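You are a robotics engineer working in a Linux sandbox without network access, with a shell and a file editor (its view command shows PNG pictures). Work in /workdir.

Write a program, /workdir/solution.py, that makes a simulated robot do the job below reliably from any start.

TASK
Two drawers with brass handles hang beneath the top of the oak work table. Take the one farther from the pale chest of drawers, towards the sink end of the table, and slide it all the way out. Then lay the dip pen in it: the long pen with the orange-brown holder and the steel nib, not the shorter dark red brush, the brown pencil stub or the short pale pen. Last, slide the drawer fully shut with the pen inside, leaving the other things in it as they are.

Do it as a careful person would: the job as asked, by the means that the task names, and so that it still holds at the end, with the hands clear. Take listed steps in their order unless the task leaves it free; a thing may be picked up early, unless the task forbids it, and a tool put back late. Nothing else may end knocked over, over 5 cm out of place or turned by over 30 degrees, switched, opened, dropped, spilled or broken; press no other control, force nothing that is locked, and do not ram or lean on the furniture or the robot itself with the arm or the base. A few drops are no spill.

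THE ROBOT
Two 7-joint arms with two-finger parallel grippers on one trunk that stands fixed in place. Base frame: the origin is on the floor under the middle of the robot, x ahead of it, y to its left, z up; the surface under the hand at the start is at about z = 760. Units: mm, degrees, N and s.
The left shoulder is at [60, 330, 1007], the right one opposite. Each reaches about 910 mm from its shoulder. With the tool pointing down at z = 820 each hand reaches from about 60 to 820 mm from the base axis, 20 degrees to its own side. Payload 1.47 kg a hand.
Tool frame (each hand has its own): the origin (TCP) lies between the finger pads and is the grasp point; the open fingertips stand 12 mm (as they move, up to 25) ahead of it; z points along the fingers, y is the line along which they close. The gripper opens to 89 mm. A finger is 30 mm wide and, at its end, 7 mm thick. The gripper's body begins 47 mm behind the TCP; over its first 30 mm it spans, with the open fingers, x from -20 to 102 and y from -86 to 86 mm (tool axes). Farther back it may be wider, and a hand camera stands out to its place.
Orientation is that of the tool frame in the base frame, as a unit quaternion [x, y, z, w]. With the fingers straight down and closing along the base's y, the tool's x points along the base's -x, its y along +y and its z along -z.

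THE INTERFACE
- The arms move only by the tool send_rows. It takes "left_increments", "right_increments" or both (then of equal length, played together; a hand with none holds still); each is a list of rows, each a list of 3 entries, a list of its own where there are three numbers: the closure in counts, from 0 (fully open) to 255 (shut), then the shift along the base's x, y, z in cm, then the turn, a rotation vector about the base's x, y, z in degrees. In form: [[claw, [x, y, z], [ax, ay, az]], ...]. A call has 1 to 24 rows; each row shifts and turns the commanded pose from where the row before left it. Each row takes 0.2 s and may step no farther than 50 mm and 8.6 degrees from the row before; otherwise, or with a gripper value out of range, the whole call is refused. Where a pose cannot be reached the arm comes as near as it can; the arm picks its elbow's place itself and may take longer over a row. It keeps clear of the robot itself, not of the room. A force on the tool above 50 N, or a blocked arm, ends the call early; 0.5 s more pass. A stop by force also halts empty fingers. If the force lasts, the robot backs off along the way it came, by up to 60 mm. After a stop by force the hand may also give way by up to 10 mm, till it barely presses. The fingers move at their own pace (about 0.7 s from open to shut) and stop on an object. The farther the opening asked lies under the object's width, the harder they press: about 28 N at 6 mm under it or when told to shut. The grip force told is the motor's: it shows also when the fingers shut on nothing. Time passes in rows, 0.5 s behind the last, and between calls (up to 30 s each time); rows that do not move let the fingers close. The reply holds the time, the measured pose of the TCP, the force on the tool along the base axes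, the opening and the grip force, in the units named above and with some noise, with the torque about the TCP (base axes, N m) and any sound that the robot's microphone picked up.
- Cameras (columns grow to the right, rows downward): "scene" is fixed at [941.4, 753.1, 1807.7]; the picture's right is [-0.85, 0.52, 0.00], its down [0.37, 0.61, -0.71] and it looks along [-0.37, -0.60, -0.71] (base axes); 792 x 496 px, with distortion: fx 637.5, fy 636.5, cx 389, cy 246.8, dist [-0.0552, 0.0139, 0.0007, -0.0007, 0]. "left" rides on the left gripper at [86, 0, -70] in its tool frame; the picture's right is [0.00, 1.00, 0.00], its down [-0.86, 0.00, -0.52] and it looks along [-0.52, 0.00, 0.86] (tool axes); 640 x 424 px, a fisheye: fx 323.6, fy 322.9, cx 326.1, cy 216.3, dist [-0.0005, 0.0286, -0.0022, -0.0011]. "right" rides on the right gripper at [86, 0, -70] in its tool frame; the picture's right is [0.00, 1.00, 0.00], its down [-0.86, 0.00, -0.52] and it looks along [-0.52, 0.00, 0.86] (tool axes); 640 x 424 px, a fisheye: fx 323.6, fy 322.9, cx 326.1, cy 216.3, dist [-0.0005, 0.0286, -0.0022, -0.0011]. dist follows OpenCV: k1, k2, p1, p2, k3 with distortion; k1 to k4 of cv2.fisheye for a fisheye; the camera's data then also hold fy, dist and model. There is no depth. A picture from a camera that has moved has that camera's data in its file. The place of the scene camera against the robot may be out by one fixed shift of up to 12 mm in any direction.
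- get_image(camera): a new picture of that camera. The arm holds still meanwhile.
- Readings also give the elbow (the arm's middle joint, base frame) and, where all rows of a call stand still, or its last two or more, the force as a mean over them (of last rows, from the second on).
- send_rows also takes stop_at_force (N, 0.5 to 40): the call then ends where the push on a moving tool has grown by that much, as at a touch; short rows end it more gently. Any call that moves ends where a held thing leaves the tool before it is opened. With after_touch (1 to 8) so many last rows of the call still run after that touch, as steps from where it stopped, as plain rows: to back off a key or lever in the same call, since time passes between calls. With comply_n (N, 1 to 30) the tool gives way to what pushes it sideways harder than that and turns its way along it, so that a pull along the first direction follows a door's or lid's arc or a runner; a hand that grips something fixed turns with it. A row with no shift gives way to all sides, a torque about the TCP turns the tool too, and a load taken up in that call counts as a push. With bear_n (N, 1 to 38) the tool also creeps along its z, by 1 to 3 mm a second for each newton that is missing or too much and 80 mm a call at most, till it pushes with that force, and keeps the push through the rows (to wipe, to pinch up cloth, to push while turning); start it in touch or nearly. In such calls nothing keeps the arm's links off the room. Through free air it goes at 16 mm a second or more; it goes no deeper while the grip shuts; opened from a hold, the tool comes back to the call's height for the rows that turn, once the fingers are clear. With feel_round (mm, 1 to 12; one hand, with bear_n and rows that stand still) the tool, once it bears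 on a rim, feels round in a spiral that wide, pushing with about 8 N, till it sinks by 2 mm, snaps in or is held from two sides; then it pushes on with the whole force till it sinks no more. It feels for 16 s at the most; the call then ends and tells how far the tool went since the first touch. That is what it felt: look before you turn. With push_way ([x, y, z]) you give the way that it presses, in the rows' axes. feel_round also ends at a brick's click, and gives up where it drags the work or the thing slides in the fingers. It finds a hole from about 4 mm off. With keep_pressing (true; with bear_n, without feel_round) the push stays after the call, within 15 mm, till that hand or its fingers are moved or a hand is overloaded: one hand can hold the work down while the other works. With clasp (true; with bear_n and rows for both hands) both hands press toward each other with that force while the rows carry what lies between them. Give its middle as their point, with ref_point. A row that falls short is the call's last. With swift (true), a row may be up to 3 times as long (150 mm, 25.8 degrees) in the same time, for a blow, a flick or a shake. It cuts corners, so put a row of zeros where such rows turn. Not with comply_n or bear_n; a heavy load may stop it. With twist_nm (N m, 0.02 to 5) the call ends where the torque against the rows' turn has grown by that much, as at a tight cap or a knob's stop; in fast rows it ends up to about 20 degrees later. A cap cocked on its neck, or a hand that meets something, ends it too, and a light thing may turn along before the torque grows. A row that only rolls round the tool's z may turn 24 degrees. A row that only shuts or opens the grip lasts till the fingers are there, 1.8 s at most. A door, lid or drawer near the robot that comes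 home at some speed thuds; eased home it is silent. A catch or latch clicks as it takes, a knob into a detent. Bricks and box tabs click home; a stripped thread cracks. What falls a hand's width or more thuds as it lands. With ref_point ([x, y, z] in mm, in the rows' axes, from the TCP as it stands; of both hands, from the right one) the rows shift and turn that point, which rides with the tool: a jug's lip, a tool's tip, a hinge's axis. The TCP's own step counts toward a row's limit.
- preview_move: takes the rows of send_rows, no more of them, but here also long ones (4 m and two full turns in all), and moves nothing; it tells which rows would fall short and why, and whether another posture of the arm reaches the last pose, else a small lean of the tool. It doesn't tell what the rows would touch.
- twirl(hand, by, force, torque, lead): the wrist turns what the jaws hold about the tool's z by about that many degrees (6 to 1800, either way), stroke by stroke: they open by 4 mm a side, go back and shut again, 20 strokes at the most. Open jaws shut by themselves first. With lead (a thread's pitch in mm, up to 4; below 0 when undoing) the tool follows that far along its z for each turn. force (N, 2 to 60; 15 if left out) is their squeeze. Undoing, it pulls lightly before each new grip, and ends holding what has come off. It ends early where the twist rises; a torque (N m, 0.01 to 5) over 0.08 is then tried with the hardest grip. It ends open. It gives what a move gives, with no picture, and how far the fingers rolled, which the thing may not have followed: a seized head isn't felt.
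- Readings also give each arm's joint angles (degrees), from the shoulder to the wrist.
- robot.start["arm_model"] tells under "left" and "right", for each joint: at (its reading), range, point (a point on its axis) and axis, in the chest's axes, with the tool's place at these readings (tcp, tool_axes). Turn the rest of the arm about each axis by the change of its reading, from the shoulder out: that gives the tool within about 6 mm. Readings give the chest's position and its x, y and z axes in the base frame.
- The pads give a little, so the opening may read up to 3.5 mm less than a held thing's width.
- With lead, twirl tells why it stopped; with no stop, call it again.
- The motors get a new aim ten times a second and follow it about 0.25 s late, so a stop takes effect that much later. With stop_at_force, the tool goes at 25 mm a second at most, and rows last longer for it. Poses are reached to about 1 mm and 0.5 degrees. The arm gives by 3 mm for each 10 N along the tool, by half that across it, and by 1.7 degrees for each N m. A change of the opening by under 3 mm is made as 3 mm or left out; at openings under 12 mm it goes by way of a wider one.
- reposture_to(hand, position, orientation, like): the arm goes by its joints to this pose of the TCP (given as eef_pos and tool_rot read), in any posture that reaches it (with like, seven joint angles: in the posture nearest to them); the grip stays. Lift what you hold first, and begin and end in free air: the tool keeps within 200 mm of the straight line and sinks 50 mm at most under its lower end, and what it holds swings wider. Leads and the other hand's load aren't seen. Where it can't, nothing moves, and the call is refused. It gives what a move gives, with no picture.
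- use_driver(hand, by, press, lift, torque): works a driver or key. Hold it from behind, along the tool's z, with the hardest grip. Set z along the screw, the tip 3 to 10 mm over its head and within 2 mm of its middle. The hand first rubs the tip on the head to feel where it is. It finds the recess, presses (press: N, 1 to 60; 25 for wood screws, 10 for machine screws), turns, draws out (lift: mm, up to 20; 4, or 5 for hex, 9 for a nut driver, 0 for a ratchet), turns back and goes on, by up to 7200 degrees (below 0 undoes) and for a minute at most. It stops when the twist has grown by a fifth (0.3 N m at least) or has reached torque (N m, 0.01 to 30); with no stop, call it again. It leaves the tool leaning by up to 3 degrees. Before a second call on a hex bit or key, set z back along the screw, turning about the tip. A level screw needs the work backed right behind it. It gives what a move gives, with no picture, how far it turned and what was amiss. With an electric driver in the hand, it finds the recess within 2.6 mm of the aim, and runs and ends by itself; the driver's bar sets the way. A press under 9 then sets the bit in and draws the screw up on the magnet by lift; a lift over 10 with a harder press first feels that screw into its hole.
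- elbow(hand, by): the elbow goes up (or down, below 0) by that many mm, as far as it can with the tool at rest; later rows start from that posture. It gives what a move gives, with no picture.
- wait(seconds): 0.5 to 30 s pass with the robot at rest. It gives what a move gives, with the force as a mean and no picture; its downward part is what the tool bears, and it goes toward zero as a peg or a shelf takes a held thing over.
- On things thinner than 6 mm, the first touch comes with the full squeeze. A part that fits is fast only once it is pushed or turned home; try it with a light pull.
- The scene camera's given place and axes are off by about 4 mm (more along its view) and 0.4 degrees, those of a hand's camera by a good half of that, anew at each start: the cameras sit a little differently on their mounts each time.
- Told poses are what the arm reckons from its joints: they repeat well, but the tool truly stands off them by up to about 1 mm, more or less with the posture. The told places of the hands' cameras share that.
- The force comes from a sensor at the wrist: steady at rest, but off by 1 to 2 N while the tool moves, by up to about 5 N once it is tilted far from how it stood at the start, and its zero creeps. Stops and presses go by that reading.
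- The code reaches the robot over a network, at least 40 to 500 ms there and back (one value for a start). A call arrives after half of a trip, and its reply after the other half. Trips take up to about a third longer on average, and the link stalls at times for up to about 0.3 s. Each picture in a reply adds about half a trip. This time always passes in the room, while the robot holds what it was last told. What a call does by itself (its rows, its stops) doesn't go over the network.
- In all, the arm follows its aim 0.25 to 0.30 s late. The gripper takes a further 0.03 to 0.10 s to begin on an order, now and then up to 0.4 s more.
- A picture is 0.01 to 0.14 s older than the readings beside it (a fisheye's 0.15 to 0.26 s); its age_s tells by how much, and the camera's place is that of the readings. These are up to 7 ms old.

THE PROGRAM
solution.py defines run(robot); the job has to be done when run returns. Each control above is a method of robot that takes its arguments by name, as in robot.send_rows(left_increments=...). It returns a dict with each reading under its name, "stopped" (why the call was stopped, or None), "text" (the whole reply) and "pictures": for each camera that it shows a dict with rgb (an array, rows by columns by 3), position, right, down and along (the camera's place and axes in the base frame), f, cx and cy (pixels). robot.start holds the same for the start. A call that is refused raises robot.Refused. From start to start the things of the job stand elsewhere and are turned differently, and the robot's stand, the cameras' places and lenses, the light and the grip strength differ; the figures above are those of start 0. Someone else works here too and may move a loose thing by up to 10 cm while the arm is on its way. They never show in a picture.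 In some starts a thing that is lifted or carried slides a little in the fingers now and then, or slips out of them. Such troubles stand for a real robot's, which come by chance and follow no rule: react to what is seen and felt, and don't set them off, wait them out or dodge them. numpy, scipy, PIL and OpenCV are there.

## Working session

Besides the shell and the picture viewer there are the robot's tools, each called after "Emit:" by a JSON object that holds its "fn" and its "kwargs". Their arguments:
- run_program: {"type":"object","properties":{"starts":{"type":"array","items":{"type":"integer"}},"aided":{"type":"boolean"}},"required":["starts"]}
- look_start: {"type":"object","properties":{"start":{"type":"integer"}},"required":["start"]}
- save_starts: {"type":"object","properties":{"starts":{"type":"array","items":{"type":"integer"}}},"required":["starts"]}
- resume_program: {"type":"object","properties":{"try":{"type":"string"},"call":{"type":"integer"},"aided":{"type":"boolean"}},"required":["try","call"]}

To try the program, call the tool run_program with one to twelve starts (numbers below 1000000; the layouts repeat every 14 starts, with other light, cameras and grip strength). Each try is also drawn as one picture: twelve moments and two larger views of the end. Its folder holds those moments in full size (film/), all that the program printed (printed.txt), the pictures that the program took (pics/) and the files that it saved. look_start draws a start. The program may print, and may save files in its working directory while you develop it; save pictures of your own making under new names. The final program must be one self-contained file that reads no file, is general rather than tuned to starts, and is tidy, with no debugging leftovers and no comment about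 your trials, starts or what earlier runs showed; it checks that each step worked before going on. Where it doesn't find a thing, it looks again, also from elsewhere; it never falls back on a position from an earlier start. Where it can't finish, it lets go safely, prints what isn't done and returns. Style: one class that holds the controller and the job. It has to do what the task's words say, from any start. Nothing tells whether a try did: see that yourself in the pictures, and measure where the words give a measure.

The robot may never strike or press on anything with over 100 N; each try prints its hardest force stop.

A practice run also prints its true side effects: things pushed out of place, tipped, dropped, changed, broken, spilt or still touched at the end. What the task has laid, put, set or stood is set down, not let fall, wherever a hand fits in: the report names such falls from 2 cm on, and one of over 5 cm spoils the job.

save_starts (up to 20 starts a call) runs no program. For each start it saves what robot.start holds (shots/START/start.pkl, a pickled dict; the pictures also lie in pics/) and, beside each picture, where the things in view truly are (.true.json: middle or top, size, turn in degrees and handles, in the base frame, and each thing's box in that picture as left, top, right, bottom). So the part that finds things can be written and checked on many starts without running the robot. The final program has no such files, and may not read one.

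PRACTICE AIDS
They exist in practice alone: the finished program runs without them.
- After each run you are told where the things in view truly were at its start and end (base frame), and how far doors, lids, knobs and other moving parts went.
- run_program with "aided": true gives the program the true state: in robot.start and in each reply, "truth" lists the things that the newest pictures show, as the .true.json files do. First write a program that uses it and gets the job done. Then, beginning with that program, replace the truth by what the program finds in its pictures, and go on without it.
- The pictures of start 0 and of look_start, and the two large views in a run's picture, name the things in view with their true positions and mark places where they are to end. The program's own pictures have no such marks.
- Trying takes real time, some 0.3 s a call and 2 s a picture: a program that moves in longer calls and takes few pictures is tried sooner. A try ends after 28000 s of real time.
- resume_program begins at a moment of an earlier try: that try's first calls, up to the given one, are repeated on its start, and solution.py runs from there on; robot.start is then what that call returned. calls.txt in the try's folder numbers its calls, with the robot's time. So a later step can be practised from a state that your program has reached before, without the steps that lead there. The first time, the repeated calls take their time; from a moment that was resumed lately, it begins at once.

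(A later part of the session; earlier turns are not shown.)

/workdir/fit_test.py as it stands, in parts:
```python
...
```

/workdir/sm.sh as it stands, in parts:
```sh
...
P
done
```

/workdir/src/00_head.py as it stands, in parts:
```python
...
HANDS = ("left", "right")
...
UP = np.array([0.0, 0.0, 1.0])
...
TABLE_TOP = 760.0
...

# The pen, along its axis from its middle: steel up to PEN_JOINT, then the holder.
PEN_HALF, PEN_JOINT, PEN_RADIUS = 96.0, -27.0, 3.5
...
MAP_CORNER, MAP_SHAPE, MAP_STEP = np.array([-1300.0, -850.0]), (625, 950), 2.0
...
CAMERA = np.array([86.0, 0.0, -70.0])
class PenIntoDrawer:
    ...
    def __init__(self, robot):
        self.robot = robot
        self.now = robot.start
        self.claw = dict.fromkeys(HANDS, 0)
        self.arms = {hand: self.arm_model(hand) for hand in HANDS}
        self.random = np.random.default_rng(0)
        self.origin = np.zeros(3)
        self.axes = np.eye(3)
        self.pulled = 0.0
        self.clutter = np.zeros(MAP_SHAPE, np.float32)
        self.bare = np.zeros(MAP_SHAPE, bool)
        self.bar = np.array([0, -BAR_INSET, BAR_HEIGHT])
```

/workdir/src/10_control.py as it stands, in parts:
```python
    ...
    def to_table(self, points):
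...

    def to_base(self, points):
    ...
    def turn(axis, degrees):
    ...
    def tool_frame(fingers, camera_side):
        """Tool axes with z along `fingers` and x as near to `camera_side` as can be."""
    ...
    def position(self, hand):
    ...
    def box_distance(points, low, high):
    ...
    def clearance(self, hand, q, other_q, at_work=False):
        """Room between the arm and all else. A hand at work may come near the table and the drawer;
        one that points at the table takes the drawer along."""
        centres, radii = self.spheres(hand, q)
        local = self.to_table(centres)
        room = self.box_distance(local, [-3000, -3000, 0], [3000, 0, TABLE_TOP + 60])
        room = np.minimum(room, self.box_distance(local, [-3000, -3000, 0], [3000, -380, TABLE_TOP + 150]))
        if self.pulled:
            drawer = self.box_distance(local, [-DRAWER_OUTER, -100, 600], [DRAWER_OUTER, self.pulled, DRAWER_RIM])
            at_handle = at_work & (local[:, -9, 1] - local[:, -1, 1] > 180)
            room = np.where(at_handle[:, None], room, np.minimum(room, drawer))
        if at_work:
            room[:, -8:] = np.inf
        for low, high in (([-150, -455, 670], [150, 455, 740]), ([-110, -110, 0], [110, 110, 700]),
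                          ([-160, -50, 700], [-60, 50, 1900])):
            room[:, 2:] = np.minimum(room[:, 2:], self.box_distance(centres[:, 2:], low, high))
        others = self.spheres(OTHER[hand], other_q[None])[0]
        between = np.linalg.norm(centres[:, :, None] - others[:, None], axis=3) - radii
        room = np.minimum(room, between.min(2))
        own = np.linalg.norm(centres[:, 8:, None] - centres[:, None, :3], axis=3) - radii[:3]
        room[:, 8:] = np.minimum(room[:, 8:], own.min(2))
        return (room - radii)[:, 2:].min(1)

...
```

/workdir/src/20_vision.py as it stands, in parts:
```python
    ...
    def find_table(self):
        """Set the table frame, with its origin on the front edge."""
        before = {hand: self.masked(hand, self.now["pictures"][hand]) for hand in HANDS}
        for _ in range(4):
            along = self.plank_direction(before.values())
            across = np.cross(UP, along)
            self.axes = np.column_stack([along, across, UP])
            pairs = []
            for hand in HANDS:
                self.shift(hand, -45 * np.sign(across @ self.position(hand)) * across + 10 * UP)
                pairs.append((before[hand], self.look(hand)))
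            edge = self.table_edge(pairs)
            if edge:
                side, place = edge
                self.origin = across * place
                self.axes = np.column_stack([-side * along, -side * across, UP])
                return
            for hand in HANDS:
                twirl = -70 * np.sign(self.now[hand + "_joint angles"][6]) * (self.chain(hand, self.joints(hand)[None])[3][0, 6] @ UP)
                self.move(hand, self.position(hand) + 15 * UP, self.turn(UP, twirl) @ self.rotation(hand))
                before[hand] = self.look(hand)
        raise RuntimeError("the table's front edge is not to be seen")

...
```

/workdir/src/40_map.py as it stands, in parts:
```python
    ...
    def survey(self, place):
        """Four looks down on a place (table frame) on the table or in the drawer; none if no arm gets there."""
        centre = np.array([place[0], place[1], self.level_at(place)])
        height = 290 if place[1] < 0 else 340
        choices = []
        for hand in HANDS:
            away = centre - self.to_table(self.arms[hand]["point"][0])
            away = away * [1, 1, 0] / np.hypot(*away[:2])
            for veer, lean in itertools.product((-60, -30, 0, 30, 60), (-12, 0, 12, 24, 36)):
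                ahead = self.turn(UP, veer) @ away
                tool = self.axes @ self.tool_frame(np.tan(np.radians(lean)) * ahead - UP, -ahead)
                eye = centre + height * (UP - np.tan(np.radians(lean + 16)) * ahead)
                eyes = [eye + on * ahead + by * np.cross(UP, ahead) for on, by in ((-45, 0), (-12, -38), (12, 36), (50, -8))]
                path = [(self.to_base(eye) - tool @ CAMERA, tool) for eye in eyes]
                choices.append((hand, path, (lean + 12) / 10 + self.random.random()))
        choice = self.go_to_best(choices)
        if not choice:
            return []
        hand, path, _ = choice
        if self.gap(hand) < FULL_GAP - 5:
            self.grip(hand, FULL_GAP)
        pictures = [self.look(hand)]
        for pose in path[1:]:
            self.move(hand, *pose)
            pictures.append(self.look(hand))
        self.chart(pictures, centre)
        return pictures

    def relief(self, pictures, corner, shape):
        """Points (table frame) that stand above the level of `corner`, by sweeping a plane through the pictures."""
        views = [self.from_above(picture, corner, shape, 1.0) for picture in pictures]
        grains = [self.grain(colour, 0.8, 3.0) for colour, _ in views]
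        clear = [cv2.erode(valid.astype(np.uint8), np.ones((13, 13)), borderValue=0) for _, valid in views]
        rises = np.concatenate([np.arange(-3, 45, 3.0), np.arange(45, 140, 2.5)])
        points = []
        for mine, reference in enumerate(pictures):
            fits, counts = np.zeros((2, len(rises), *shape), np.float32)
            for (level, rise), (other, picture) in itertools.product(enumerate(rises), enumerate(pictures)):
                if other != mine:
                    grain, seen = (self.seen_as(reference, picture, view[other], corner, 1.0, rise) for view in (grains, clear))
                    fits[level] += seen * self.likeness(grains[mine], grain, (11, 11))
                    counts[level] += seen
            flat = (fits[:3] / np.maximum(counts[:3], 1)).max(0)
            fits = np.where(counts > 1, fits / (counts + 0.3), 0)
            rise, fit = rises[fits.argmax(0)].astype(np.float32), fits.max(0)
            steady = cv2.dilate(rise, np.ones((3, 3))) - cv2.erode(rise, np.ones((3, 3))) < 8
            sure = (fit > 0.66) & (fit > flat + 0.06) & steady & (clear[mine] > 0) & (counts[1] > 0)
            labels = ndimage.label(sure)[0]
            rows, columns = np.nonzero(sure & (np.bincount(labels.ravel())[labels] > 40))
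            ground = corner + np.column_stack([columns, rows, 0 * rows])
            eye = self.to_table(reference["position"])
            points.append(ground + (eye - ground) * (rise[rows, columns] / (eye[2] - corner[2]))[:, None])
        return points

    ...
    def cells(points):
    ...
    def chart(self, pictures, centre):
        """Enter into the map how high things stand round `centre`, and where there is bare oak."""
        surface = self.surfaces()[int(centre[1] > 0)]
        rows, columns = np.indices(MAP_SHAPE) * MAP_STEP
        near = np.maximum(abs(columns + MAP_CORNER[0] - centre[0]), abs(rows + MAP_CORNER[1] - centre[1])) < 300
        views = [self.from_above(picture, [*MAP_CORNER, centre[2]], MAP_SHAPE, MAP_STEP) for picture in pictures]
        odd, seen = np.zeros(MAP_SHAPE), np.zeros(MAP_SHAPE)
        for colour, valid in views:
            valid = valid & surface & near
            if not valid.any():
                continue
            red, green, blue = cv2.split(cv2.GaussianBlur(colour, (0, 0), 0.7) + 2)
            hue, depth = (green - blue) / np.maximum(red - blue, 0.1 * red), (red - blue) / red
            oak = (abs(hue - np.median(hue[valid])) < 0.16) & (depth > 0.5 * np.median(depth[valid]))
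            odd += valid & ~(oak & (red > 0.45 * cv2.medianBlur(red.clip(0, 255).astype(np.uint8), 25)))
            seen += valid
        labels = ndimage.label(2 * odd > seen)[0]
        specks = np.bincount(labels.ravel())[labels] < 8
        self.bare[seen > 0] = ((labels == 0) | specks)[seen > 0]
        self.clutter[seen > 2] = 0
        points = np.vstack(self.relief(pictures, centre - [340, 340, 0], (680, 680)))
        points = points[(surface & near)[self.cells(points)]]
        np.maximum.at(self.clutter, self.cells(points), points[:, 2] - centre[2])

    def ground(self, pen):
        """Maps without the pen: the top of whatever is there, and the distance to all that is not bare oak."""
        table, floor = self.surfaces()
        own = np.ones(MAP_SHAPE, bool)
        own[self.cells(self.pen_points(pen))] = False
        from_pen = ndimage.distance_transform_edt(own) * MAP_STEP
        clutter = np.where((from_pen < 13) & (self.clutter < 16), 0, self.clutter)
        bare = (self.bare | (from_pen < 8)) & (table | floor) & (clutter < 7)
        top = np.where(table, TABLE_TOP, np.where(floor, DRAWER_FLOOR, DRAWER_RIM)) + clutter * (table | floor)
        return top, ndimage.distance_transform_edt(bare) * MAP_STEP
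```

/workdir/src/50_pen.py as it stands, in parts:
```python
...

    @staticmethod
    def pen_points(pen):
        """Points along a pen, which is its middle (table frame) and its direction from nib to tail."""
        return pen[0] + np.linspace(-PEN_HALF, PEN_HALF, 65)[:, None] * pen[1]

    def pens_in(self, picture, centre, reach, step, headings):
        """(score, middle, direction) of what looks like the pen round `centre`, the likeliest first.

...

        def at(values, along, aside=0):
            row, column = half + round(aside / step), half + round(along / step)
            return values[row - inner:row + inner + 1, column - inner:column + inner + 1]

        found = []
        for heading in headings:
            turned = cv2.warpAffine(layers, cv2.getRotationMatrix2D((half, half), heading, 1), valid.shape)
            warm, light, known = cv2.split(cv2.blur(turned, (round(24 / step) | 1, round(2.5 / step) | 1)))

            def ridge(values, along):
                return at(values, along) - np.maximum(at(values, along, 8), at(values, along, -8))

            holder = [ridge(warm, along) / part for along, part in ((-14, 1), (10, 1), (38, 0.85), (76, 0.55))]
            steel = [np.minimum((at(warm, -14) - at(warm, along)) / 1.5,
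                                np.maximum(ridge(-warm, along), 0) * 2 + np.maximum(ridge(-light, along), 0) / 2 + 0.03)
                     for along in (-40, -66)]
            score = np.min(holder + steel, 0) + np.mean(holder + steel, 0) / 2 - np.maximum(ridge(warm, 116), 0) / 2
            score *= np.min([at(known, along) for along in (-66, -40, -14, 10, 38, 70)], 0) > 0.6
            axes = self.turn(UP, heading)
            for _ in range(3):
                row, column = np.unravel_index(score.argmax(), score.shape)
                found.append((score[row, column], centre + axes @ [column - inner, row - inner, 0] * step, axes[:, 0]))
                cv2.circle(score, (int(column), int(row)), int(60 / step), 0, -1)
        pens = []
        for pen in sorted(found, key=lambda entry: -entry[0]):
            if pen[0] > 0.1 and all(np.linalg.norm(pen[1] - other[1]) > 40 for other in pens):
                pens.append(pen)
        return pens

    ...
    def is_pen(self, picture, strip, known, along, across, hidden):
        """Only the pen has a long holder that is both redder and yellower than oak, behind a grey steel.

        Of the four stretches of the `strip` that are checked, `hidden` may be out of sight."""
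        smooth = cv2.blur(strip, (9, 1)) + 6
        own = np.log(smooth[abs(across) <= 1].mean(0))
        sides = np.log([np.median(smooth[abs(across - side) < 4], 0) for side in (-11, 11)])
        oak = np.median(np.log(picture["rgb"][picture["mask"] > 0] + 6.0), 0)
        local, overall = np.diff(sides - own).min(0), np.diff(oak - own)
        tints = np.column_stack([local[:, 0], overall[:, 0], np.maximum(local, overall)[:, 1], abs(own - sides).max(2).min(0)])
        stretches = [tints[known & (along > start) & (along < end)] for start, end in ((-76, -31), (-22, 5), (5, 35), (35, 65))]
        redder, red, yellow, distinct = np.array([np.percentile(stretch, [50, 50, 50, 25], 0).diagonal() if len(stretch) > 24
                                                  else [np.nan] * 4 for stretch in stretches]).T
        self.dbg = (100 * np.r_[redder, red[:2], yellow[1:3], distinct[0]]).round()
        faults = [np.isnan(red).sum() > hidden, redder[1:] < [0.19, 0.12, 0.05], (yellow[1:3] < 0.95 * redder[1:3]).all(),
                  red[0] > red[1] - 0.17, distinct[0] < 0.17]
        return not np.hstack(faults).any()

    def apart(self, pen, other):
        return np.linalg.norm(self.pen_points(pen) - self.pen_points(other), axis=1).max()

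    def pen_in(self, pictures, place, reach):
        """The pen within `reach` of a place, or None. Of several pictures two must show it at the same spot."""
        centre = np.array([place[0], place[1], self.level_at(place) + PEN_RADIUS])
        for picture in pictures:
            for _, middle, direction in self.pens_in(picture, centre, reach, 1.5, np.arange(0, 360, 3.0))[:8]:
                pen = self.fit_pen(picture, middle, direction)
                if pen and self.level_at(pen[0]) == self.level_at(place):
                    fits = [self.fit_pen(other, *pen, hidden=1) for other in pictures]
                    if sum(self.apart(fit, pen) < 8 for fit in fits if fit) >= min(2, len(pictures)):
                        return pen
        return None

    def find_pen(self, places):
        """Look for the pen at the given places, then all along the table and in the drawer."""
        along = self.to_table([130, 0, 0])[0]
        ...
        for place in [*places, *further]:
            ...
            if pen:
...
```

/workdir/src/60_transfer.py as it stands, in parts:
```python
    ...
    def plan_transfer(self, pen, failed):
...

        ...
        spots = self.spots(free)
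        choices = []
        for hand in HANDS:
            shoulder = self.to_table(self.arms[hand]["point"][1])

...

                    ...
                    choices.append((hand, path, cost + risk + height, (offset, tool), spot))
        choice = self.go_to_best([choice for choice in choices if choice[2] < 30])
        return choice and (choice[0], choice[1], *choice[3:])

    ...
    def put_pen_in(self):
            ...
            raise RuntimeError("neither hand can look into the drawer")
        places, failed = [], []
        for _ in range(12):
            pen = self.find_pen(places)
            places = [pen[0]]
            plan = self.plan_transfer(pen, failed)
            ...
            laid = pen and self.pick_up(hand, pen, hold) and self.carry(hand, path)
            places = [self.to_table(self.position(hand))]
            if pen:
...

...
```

View /tmp/a.png

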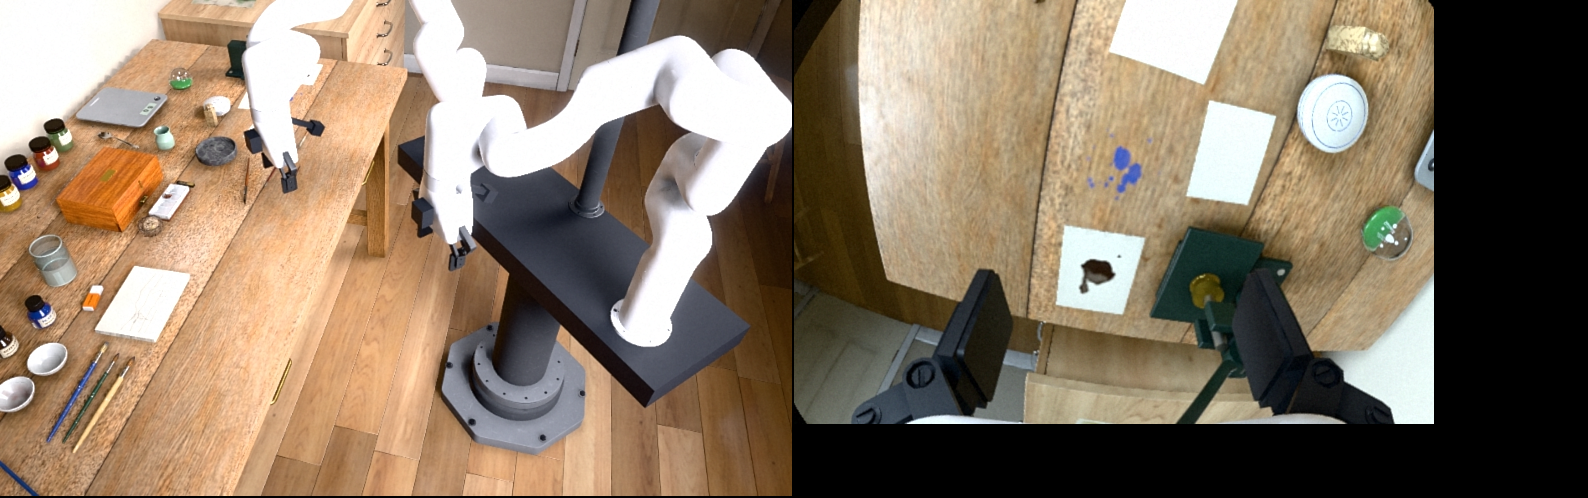

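```bash
cd /workdir && python3 - <<'E'
def sub(f,a,b):
    s=open(f).read(); assert s.count(a)==1,(f,a,s.count(a)); open(f,'w').write(s.replace(a,b))
f='src/10_control.py'
sub(f,'''        room = self.box_distance(local, [-3000, -3000, 0], [3000, 0, TABLE_TOP + 60])
        room = np.minimum(room, self.box_distance(local, [-3000, -3000, 0], [3000, -380, TABLE_TOP + 150]))
''','''        room = np.min([self.box_distance(local, [-3000, -3000, 0], corner) for corner in KEEP_OUT], 0)
''')
sub(f,'''        for low, high in (([-150, -455, 670], [150, 455, 740]), ([-110, -110, 0], [110, 110, 700]),
                          ([-160, -50, 700], [-60, 50, 1900])):
''','''        for low, high in TRUNK:
''')
sub('src/00_head.py','''# The pen, along''','''# What the arms keep clear of: the table with its things, which are taller at its back and its far end
# (top corners of boxes, table frame), and the robot's own trunk (boxes, base frame).
KEEP_OUT = [3000, 0, TABLE_TOP + 60], [3000, -380, TABLE_TOP + 150], [-920, -200, TABLE_TOP + 340]
TRUNK = ([-150, -455, 670], [150, 455, 740]), ([-110, -110, 0], [110, 110, 700]), ([-160, -50, 700], [-60, 50, 1900])

# The pen, along''')
f='src/40_map.py'
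s=open(f).read()
i=s.index('        for hand in HANDS:\n            away'); j=s.index('        choice = self.go_to_best')
s=s[:i]+'''        for veer in range(0, 360, 30):
            ahead, whim = self.turn(UP, veer)[:, 1], self.random.random()
            for lean in (-40, -26, -12, 2, 18, 34):
                tool = self.axes @ self.tool_frame(np.tan(np.radians(lean)) * ahead - UP, -ahead)
                eye = centre + height * (UP - np.tan(np.radians(lean + 16)) * ahead)
                eyes = [eye + on * ahead + by * np.cross(UP, ahead) for on, by in ((-45, 0), (-12, -38), (12, 36), (50, -8))]
                path = [(self.to_base(eye) - tool @ CAMERA, tool) for eye in eyes]
                cost = abs(lean + 16) / 10 + abs(ahead[0]) + whim + sum(3 * (ahead @ other > 0.8) for other in earlier)
                choices += [(hand, path, cost, ahead) for hand in HANDS]
'''+s[j:]
s=s.replace('''        choices = []
        for veer in range''','''        earlier = [ahead for seen, ahead in self.surveys if np.linalg.norm(seen - centre) < 40]
        choices = []
        for veer in range''')
s=s.replace('''        hand, path, _ = choice
''','''        hand, path, _, ahead = choice
        self.surveys.append((centre, ahead))
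''')
s=s.replace('''on the table or in the drawer; none if no arm gets there."""''','''on the table or in the drawer; none if no arm gets there.

        A place that has been looked at before is looked at from another side."""''')
s=s.replace('''        np.maximum.at(self.clutter, self.cells(points), points[:, 2] - centre[2])
''','''        heights = np.zeros(MAP_SHAPE, np.float32)
        np.maximum.at(heights, self.cells(points), points[:, 2] - centre[2])
        for level in (120, 90, 60, 30, 7):
            heights[self.specks(heights > level, 30)] = level
        self.clutter = np.maximum(self.clutter, heights * (heights > 7))
''')
s=s.replace('''        labels = ndimage.label(2 * odd > seen)[0]
        specks = np.bincount(labels.ravel())[labels] < 8
        self.bare[seen > 0] = ((labels == 0) | specks)[seen > 0]
''','''        self.bare[seen > 0] = ((2 * odd <= seen) | self.specks(2 * odd > seen, 8))[seen > 0]
''')
s=s.replace('''            labels = ndimage.label(sure)[0]
            rows, columns = np.nonzero(sure & (np.bincount(labels.ravel())[labels] > 40))
''','''            rows, columns = np.nonzero(sure & ~self.specks(sure, 40))
''')
s=s.replace('''    def relief(self''','''    @staticmethod
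    def specks(mask, size):
        """The patches of a mask that have fewer than `size` cells."""
        labels = ndimage.label(mask, np.ones((3, 3)))[0]
        return mask & (np.bincount(labels.ravel())[labels] < size)

    def relief(self''')
s=s.replace('& (clutter < 7)','& (clutter == 0)')
open(f,'w').write(s)
sub('src/00_head.py','        self.bar = np','        self.surveys = []\n        self.bar = np')
f='src/50_pen.py'
sub(f,'round(2.5 / step) | 1','round(4.5 / step) | 1')
sub(f,'score = np.min(holder + steel, 0) +','score = np.min(holder[:3] + steel, 0) +')
sub(f,'pen[0] > 0.1 and','pen[0] > 0.07 and')
sub(f,'np.arange(0, 360, 3.0))[:8]','np.arange(0, 360, 3.0))[:14]')
sub(f,'for _ in range(3):\n                row, column','for _ in range(4):\n                row, column')
s=open(f).read()
i=s.index('        tints = np.column_stack'); j=s.index('    def apart(')
s=s[:i]+'''        orange = np.maximum(local, overall)[:, 1] - local[:, 0] + 0.3 * (own - sides).mean((0, 2))
        tints = np.column_stack([local[:, 0], overall[:, 0], orange, abs(own - sides).max(2).min(0)])
        stretches = [tints[known & (along > start) & (along < end)] for start, end in ((-76, -31), (-22, 5), (5, 35), (35, 65))]
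        redder, red, orange, distinct = np.array([np.percentile(stretch, [50, 50, 50, 25], 0).diagonal() if len(stretch) > 24
                                                  else [np.nan] * 4 for stretch in stretches]).T
        self.dbg = (100 * np.r_[redder, red[:2], orange[1:3], distinct[0]]).round()
        faults = [np.isnan(red).sum() > hidden, redder[1:] < [0.17, 0.11, 0.05], (orange[1:3] < -0.36).all(),
                  red[0] > red[1] - 0.17, distinct[0] < 0.17]
        return not np.hstack(faults).any()

'''+s[j:]
s=s.replace('Only the pen has a long holder that is both redder and yellower than oak, behind a grey steel.','Only the pen has a long holder, redder than oak but orange rather than dark red, behind a grey steel.')
i=s.index('    def find_pen(')
s=s[:i]+'''    def find_pen(self, last):
        """Look for the pen where it `last` was, if that is known, then along the table and in the drawer."""
        along = self.to_table([130, 0, 0])[0]
        table = [(along + step, out) for step, out in ((0, -300), (180, -280), (-180, -300), (0, -110), (400, -150))]
        drawer = [(0, self.pulled / 2 - 25)]
        places = table + drawer if last is None else [last, last] + drawer + table
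        for place in places * 2:
            pen = self.pen_in(self.survey(place), place, 400)
            if pen and np.linalg.norm(pen[0][:2] - place[:2]) > 110:
                pen = self.pen_in(self.survey(pen[0]), pen[0], 200) or pen
            if pen:
                return pen
        raise RuntimeError("the dip pen is not to be seen")

'''
open(f,'w').write(s)
f='src/60_transfer.py'
sub(f,'places, failed = [], []','last, failed = None, []')
sub(f,'''self.find_pen(places)
            places = [pen[0]]''','''self.find_pen(last)
            last = pen[0]''')
sub(f,'places = [self.to_table(self.position(hand))]','last = self.to_table(self.position(hand))')
sub('fit_test.py','[:8]','[:14]')
E
./build.sh 9_log.txt; sed -i 's/\[::3\]/[::1]/' fit_test.py; python3 fit_test.py runs/009_start6/chart3.pkl runs/008_start8/chart{2,3}.pkl runs/009_start1/chart2.pkl
```

```text
/chart3.pkl 0.24 [208. 270.] OK [208.3 270.7] 23.4 [-16.  26.  23.  11. -18.  25. -23. -22.  38.]
/chart3.pkl 0.27 [211. 270.] OK [208.9 270.2] 23.4 [-14.  27.  25.  14. -17.  27. -23. -25.  41.]
/chart3.pkl 0.34 [205. 272.] OK [207.4 271.8] 22.8 [-17.  28.  24.  18. -20.  26. -20. -21.  40.]
/chart3.pkl 0.35 [208. 270.] OK [208.4 270.7] 23.3 [-16.  34.  30.  20. -17.  32. -15. -20.  49.]
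/chart3.pkl 0.20 [-122. -601.] OK [-124.7 -609.9] 170.3 [ -27.   45.   87.   79.    9.   56.   -3. -162.   27.]
/chart2.pkl 0.28 [-3. -0.] OK [ 2.3 -0.7] -0.2 [  5.  24.  26.  11.   7.  26. -10. -12.  71.]
/chart2.pkl 0.31 [0. 0.] OK [-0.5 -1. ] -0.2 [  2.  32.  32.  15.   3.  32.  -3. -18.  67.]
/chart2.pkl 0.35 [-3. -0.] OK [ 0.7 -0.2] -0.9 [-6. 35. 34. 13. -5. 35. -2. -9. 56.]
/chart2.pkl 0.42 [2. 0.] OK [ 0.4 -0.3] -0.8 [-13.  39.  37.  18. -10.  39.  12. -14.  49.]
/chart2.pkl 0.12 [43.  6.] OK [21.4  2.1] -178.0 [ 10.  38.  33.   9.   3.  33. -18.  -7.  31.]
```

Emit:
{"fn": "run_program", "kwargs": {"starts": [6,9,10,11,12,13]}}

```text
start 6: the program ran to its end; ended at 322 s after 158 calls; force stops 0; side effects: none; picture: runs/010_start6/film.png
truly, at the start (base frame, mm): pen drawer middle [942.0, -164.0, 665.0], slid to 0.0 (shut 0.0, open 320.0); dip pen middle [756.0, -486.0, 764.0], turned 20.0 degrees; brown pencil stub middle [506.0, -505.0, 762.0], turned -135.0 degrees; fine red brush middle [548.0, -548.0, 761.0], turned -135.0 degrees
truly, at the end (base frame, mm): pen drawer middle [942.0, -164.0, 665.0], slid to -0.0 (shut 0.0, open 320.0); brown pencil stub middle [506.0, -505.0, 762.0], turned -135.0 degrees; quill pen middle [414.0, -640.0, 763.0], turned -135.0 degrees; fine red brush middle [548.0, -548.0, 761.0], turned -135.0 degrees; trial card middle [481.0, -742.0, 761.0], turned -139.0 degrees; supply drawer middle [447.0, -659.0, 665.0], slid to 0.0 (shut 0.0, open 320.0); slate inkstone middle [647.0, -696.0, 770.0], turned -135.0 degrees
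truly, parts that move: pen drawer slides from 0 (shut) to 320 (open) mm: 0 at the start, 0 to 320 on the way, -0 at the end; supply drawer slides from 0 (shut) to 320 (open) mm: 0 at the start, 0 to 0 on the way, 0 at the end; bulldog clip jaw turns from 0 (shut) to 32 (open) degrees: -0 at the start, -0 to -0 on the way, -0 at the end; bulldog clip jaw turns from 0 (shut) to 32 (open) degrees: -0 at the start, -0 to -0 on the way, -0 at the end; bulldog clip jaw turns from 0 (shut) to 32 (open) degrees: -0 at the start, -0 to -0 on the way, -0 at the end; bulldog clip jaw turns from 0 (shut) to 32 (open) degrees: -0 at the start, -0 to -0 on the way, -0 at the end; colour box lid turns from 0 (shut) to 100 (open) degrees: -0 at the start, -0 to -0 on the way, -0 at the end; colour box drawer slides from 0 (shut) to 110 (open) mm: 0 at the start, 0 to 0 on the way, 0 at the end
Done: the pen lies in the shut drawer.

start 9: the program ran to its end; ended at 471 s after 206 calls; force stops 0; side effects: none; picture: runs/010_start9/film.png
truly, at the start (base frame, mm): pen drawer middle [906.0, -128.0, 665.0], slid to 0.0 (shut 0.0, open 320.0); dip pen middle [653.0, -391.0, 764.0], turned 139.0 degrees; brown pencil stub middle [470.0, -470.0, 762.0], turned -135.0 degrees; fine red brush middle [513.0, -513.0, 761.0], turned -135.0 degrees; natural sponge middle [849.0, -459.0, 779.0]; watercolour block middle [931.0, -245.0, 765.0], turned -132.0 degrees; slant palette middle [784.0, -525.0, 772.0], turned -135.0 degrees; cut glass dish middle [851.0, -458.0, 774.0], turned -135.0 degrees
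truly, at the end (base frame, mm): pen drawer middle [906.0, -128.0, 665.0], slid to 0.0 (shut 0.0, open 320.0); quill pen middle [379.0, -604.0, 763.0], turned -135.0 degrees; brown pencil stub middle [470.0, -470.0, 762.0], turned -135.0 degrees; fine red brush middle [513.0, -513.0, 761.0], turned -135.0 degrees; trial card middle [446.0, -707.0, 761.0], turned -139.0 degrees; slate inkstone middle [612.0, -661.0, 770.0], turned -135.0 degrees; supply drawer middle [412.0, -624.0, 665.0], slid to 0.0 (shut 0.0, open 320.0); embosser lever middle [288.0, -938.0, 969.0], turned to -0.0 degrees (shut 0.0, open 50.0); soapstone seal middle [573.0, -799.0, 794.0], turned -127.0 degrees
truly, parts that move: pen drawer slides from 0 (shut) to 320 (open) mm: 0 at the start, 0 to 319.9 on the way, 0 at the end; supply drawer slides from 0 (shut) to 320 (open) mm: 0 at the start, 0 to 0 on the way, 0 at the end; brass hook turns from 0 (shut) to 80 (open) degrees: -0 at the start, -0 to -0 on the way, -0 at the end; brass drawer pull turns from 0 (shut) to 85 (open) degrees: 0 at the start, 0 to 0 on the way, 0 at the end; embosser lever turns from 0 (shut) to 50 (open) degrees: -0 at the start, -0 to -0 on the way, -0 at the end; bulldog clip jaw turns from 0 (shut) to 32 (open) degrees: -0 at the start, -0 to -0 on the way, -0 at the end; bulldog clip jaw turns from 0 (shut) to 32 (open) degrees: -0 at the start, -0 to -0 on the way, -0 at the end; bulldog clip jaw turns from 0 (shut) to 32 (open) degrees: -0 at the start, -0 to -0 on the way, -0 at the end
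Done: the pen lies in the shut drawer.

start 10: the program ran to its end; ended at 328 s after 159 calls; force stops 0; side effects: none; picture: runs/010_start10/film.png
truly, at the start (base frame, mm): pen drawer middle [906.0, -128.0, 665.0], slid to 0.0 (shut 0.0, open 320.0); dip pen middle [762.0, -323.0, 764.0], turned -83.0 degrees; brown pencil stub middle [470.0, -470.0, 762.0], turned -135.0 degrees; fine red brush middle [513.0, -513.0, 761.0], turned -135.0 degrees; natural sponge middle [849.0, -459.0, 779.0]; slant palette middle [784.0, -525.0, 772.0], turned -135.0 degrees; cut glass dish middle [851.0, -458.0, 774.0], turned -135.0 degrees; wooden cover middle [782.0, -526.0, 763.0], turned -135.0 degrees; gamboge lump middle [782.0, -542.0, 776.0], turned -135.0 degrees; right ribbon tab middle [738.0, -574.0, 763.0], turned to -1.0 degrees (shut 0.0, open 50.0); gilt ink stick middle [727.0, -580.0, 764.0], turned -135.0 degrees; watercolour block middle [931.0, -245.0, 765.0], turned -132.0 degrees; brass hook middle [833.0, -565.0, 812.0], turned to -0.0 degrees (shut 0.0, open 80.0); brass drawer pull middle [836.0, -557.0, 779.0], turned to 0.0 degrees (shut 0.0, open 85.0); slate inkstone middle [612.0, -661.0, 770.0], turned -135.0 degrees; quill pen middle [379.0, -604.0, 763.0], turned -135.0 degrees
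truly, at the end (base frame, mm): pen drawer middle [906.0, -128.0, 665.0], slid to 0.0 (shut 0.0, open 320.0); quill pen middle [379.0, -604.0, 763.0], turned -135.0 degrees; brown pencil stub middle [470.0, -470.0, 762.0], turned -135.0 degrees; fine red brush middle [513.0, -513.0, 761.0], turned -135.0 degrees; trial card middle [446.0, -707.0, 761.0], turned -139.0 degrees; slate inkstone middle [612.0, -661.0, 770.0], turned -135.0 degrees; supply drawer middle [412.0, -624.0, 665.0], slid to 0.0 (shut 0.0, open 320.0); embosser lever middle [288.0, -938.0, 969.0], turned to -0.0 degrees (shut 0.0, open 50.0); soapstone seal middle [573.0, -799.0, 794.0], turned -127.0 degrees
truly, parts that move: pen drawer slides from 0 (shut) to 320 (open) mm: 0 at the start, 0 to 320 on the way, 0 at the end; right ribbon tab turns from 0 (shut) to 50 (open) degrees: -1 at the start, -1 to -1 on the way, -1 at the end; brass hook turns from 0 (shut) to 80 (open) degrees: -0 at the start, -0 to -0 on the way, -0 at the end; brass drawer pull turns from 0 (shut) to 85 (open) degrees: 0 at the start, 0 to 0 on the way, 0 at the end; supply drawer slides from 0 (shut) to 320 (open) mm: 0 at the start, 0 to 0 on the way, 0 at the end; embosser lever turns from 0 (shut) to 50 (open) degrees: -0 at the start, -0 to -0 on the way, -0 at the end; bulldog clip jaw turns from 0 (shut) to 32 (open) degrees: -0 at the start, -0 to -0 on the way, -0 at the end; bulldog clip jaw turns from 0 (shut) to 32 (open) degrees: -0 at the start, -0 to -0 on the way, -0 at the end
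Done: the pen lies in the shut drawer.

start 11: the program ran to its end; ended at 378 s after 171 calls; force stops 0; side effects: none; picture: runs/010_start11/film.png
truly, at the start (base frame, mm): pen drawer middle [906.0, -199.0, 665.0], slid to 0.0 (shut 0.0, open 320.0); dip pen middle [753.0, -415.0, 764.0], turned 7.0 degrees; brown pencil stub middle [470.0, -541.0, 762.0], turned -135.0 degrees; fine red brush middle [513.0, -583.0, 761.0], turned -135.0 degrees
truly, at the end (base frame, mm): pen drawer middle [906.0, -199.0, 665.0], slid to -0.0 (shut 0.0, open 320.0); brown pencil stub middle [470.0, -541.0, 762.0], turned -135.0 degrees; fine red brush middle [513.0, -583.0, 761.0], turned -135.0 degrees; quill pen middle [379.0, -675.0, 763.0], turned -135.0 degrees; trial card middle [446.0, -778.0, 761.0], turned -139.0 degrees; slate inkstone middle [612.0, -732.0, 770.0], turned -135.0 degrees
truly, parts that move: pen drawer slides from 0 (shut) to 320 (open) mm: 0 at the start, 0 to 320 on the way, -0 at the end; bulldog clip jaw turns from 0 (shut) to 32 (open) degrees: -0 at the start, -0 to -0 on the way, -0 at the end; bulldog clip jaw turns from 0 (shut) to 32 (open) degrees: -0 at the start, -0 to -0 on the way, -0 at the end; bulldog clip jaw turns from 0 (shut) to 32 (open) degrees: -0 at the start, -0 to -0 on the way, -0 at the end; bulldog clip jaw turns from 0 (shut) to 32 (open) degrees: -0 at the start, -0 to -0 on the way, -0 at the end; brass hook turns from 0 (shut) to 80 (open) degrees: -0 at the start, -0 to -0 on the way, -0 at the end; supply drawer slides from 0 (shut) to 320 (open) mm: 0 at the start, 0 to 0 on the way, 0 at the end; colour box lid turns from 0 (shut) to 100 (open) degrees: -0 at the start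, -0 to -0 on the way, -0 at the end
Done: the pen lies in the shut drawer.

start 12: the program ran to its end; ended at 371 s after 180 calls; force stops 0; side effects: none; picture: runs/010_start12/film.png
truly, at the start (base frame, mm): pen drawer middle [871.0, -164.0, 665.0], slid to 0.0 (shut 0.0, open 320.0); dip pen middle [679.0, -416.0, 764.0], turned 62.0 degrees; brown pencil stub middle [435.0, -505.0, 762.0], turned -135.0 degrees; fine red brush middle [478.0, -548.0, 761.0], turned -135.0 degrees
truly, at the end (base frame, mm): pen drawer middle [871.0, -164.0, 665.0], slid to -0.0 (shut 0.0, open 320.0); brown pencil stub middle [435.0, -505.0, 762.0], turned -135.0 degrees; fine red brush middle [478.0, -548.0, 761.0], turned -135.0 degrees; quill pen middle [343.0, -640.0, 763.0], turned -135.0 degrees; trial card middle [410.0, -742.0, 761.0], turned -139.0 degrees; slate inkstone middle [576.0, -696.0, 770.0], turned -135.0 degrees; supply drawer middle [376.0, -659.0, 665.0], slid to 0.0 (shut 0.0, open 320.0)
truly, parts that move: pen drawer slides from 0 (shut) to 320 (open) mm: 0 at the start, 0 to 320 on the way, -0 at the end; supply drawer slides from 0 (shut) to 320 (open) mm: 0 at the start, 0 to 0 on the way, 0 at the end; bulldog clip jaw turns from 0 (shut) to 32 (open) degrees: -0 at the start, -0 to -0 on the way, -0 at the end; bulldog clip jaw turns from 0 (shut) to 32 (open) degrees: -0 at the start, -0 to -0 on the way, -0 at the end; bulldog clip jaw turns from 0 (shut) to 32 (open) degrees: -0 at the start, -0 to -0 on the way, -0 at the end; bulldog clip jaw turns from 0 (shut) to 32 (open) degrees: -0 at the start, -0 to -0 on the way, -0 at the end; colour box lid turns from 0 (shut) to 100 (open) degrees: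 -0 at the start, -0 to -0 on the way, -0 at the end; colour box drawer slides from 0 (shut) to 110 (open) mm: 0 at the start, 0 to 0 on the way, 0 at the end
Done: the pen lies in the shut drawer.

start 13: the program ran to its end; ended at 328 s after 143 calls; force stops 0; side effects: none; picture: runs/010_start13/film.png
truly, at the start (base frame, mm): pen drawer middle [871.0, -164.0, 665.0], slid to 0.0 (shut 0.0, open 320.0); dip pen middle [526.0, -608.0, 764.0], turned 40.0 degrees; brown pencil stub middle [435.0, -505.0, 762.0], turned -135.0 degrees; fine red brush middle [478.0, -548.0, 761.0], turned -135.0 degrees; quill pen middle [343.0, -640.0, 763.0], turned -135.0 degrees; slant palette middle [749.0, -561.0, 772.0], turned -135.0 degrees; gilt ink stick middle [691.0, -615.0, 764.0], turned -135.0 degrees; wooden cover middle [747.0, -562.0, 763.0], turned -135.0 degrees; slate inkstone middle [576.0, -696.0, 770.0], turned -135.0 degrees; natural sponge middle [814.0, -494.0, 779.0]; cut glass dish middle [815.0, -493.0, 774.0], turned -135.0 degrees; trial card middle [410.0, -742.0, 761.0], turned -139.0 degrees
truly, at the end (base frame, mm): pen drawer middle [871.0, -164.0, 665.0], slid to -0.0 (shut 0.0, open 320.0); brown pencil stub middle [435.0, -505.0, 762.0], turned -135.0 degrees; fine red brush middle [478.0, -548.0, 761.0], turned -135.0 degrees; quill pen middle [343.0, -640.0, 763.0], turned -135.0 degrees; trial card middle [410.0, -742.0, 761.0], turned -139.0 degrees; slate inkstone middle [576.0, -696.0, 770.0], turned -135.0 degrees; supply drawer middle [376.0, -659.0, 665.0], slid to 0.0 (shut 0.0, open 320.0)
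truly, parts that move: pen drawer slides from 0 (shut) to 320 (open) mm: 0 at the start, 0 to 319.9 on the way, -0 at the end; supply drawer slides from 0 (shut) to 320 (open) mm: 0 at the start, 0 to 0 on the way, 0 at the end; bulldog clip jaw turns from 0 (shut) to 32 (open) degrees: -0 at the start, -0 to -0 on the way, -0 at the end; bulldog clip jaw turns from 0 (shut) to 32 (open) degrees: -0 at the start, -0 to -0 on the way, -0 at the end; bulldog clip jaw turns from 0 (shut) to 32 (open) degrees: -0 at the start, -0 to -0 on the way, -0 at the end; bulldog clip jaw turns from 0 (shut) to 32 (open) degrees: -0 at the start, -0 to -0 on the way, -0 at the end; colour box lid turns from 0 (shut) to 100 (open) degrees: -0 at the start, -0 to -0 on the way, -0 at the end; colour box drawer slides from 0 (shut) to 110 (open) mm: 0 at the start, 0 to 0 on the way, 0 at the end
Done: the pen lies in the shut drawer.
```

```bash
cd /workdir && ls && ./sm.sh 010_start6 010_start9 010_start10 010_start11 010_start12 010_start13; wc -l src/*
```

```text
base_probe.py
build.sh
cands.py
core.py
feat.py
fit_test.py
kin.py
lg.sh
map_test.py
maps.py
pics
plan_test.py
rule.py
runs
shots
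sm.sh
solution.py
src
start0
tab.py
tools.py
010_start6 edge 1 bar 4 /none 0 take 2 /F 0 surveys 3 confirm 2 /none 0 pick 2 /F 0 carry/F 1 go/F 0 move/F 0 r s13.5 z[0.21,0,-0.98] @[-60,133] h822; r s-6.5 z[0.21,0,-0.98] @[-60,133] h822;
010_start9 edge 1 bar 4 /none 0 take 2 /F 0 surveys 6 confirm 4 /none 3 pick 1 /F 0 carry/F 0 go/F 0 move/F 0 r s-10.0 z[0,0,-1.0] @[-70,136] h820; r s-10.0 z[0,0,-1.0] @[-70,136] h820; r s-10.0 z[0,0,-1.0] @[-70,136] h820; r s10.0 z[0,0,-1.0] @[-70,136] h820;
010_start10 edge 1 bar 4 /none 0 take 2 /F 0 surveys 4 confirm 1 /none 0 pick 1 /F 0 carry/F 0 go/F 0 move/F 0 r s-10.0 z[0,0,-1.0] @[-60,136] h820;
010_start11 edge 1 bar 4 /none 0 take 2 /F 0 surveys 4 confirm 2 /none 0 pick 2 /F 0 carry/F 1 go/F 0 move/F 1 r s13.5 z[0.21,-0.15,-0.97] @[-70,136] h825; r s-10.0 z[0,0,-1.0] @[-70,136] h820;
010_start12 edge 1 bar 4 /none 0 take 2 /F 0 surveys 4 confirm 3 /none 1 pick 2 /F 1 carry/F 0 go/F 0 move/F 0 r s-10.0 z[0,0,-1.0] @[-60,136] h820; r s-10.0 z[0,0,-1.0] @[-60,136] h820; r s10.0 z[0,0,-1.0] @[-60,136] h820;
010_start13 edge 1 bar 4 /none 0 take 2 /F 0 surveys 3 confirm 1 /none 0 pick 1 /F 0 carry/F 0 go/F 0 move/F 0 r s-10.0 z[0,0,-1.0] @[-60,139] h820;
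   58 src/00_head.py
  241 src/10_control.py
  221 src/20_vision.py
  100 src/30_drawer.py
  115 src/40_map.py
  119 src/50_pen.py
  209 src/60_transfer.py
   54 src/9_collect.txt
   37 src/9_log.txt
    3 src/9_run.txt
 1157 total
```

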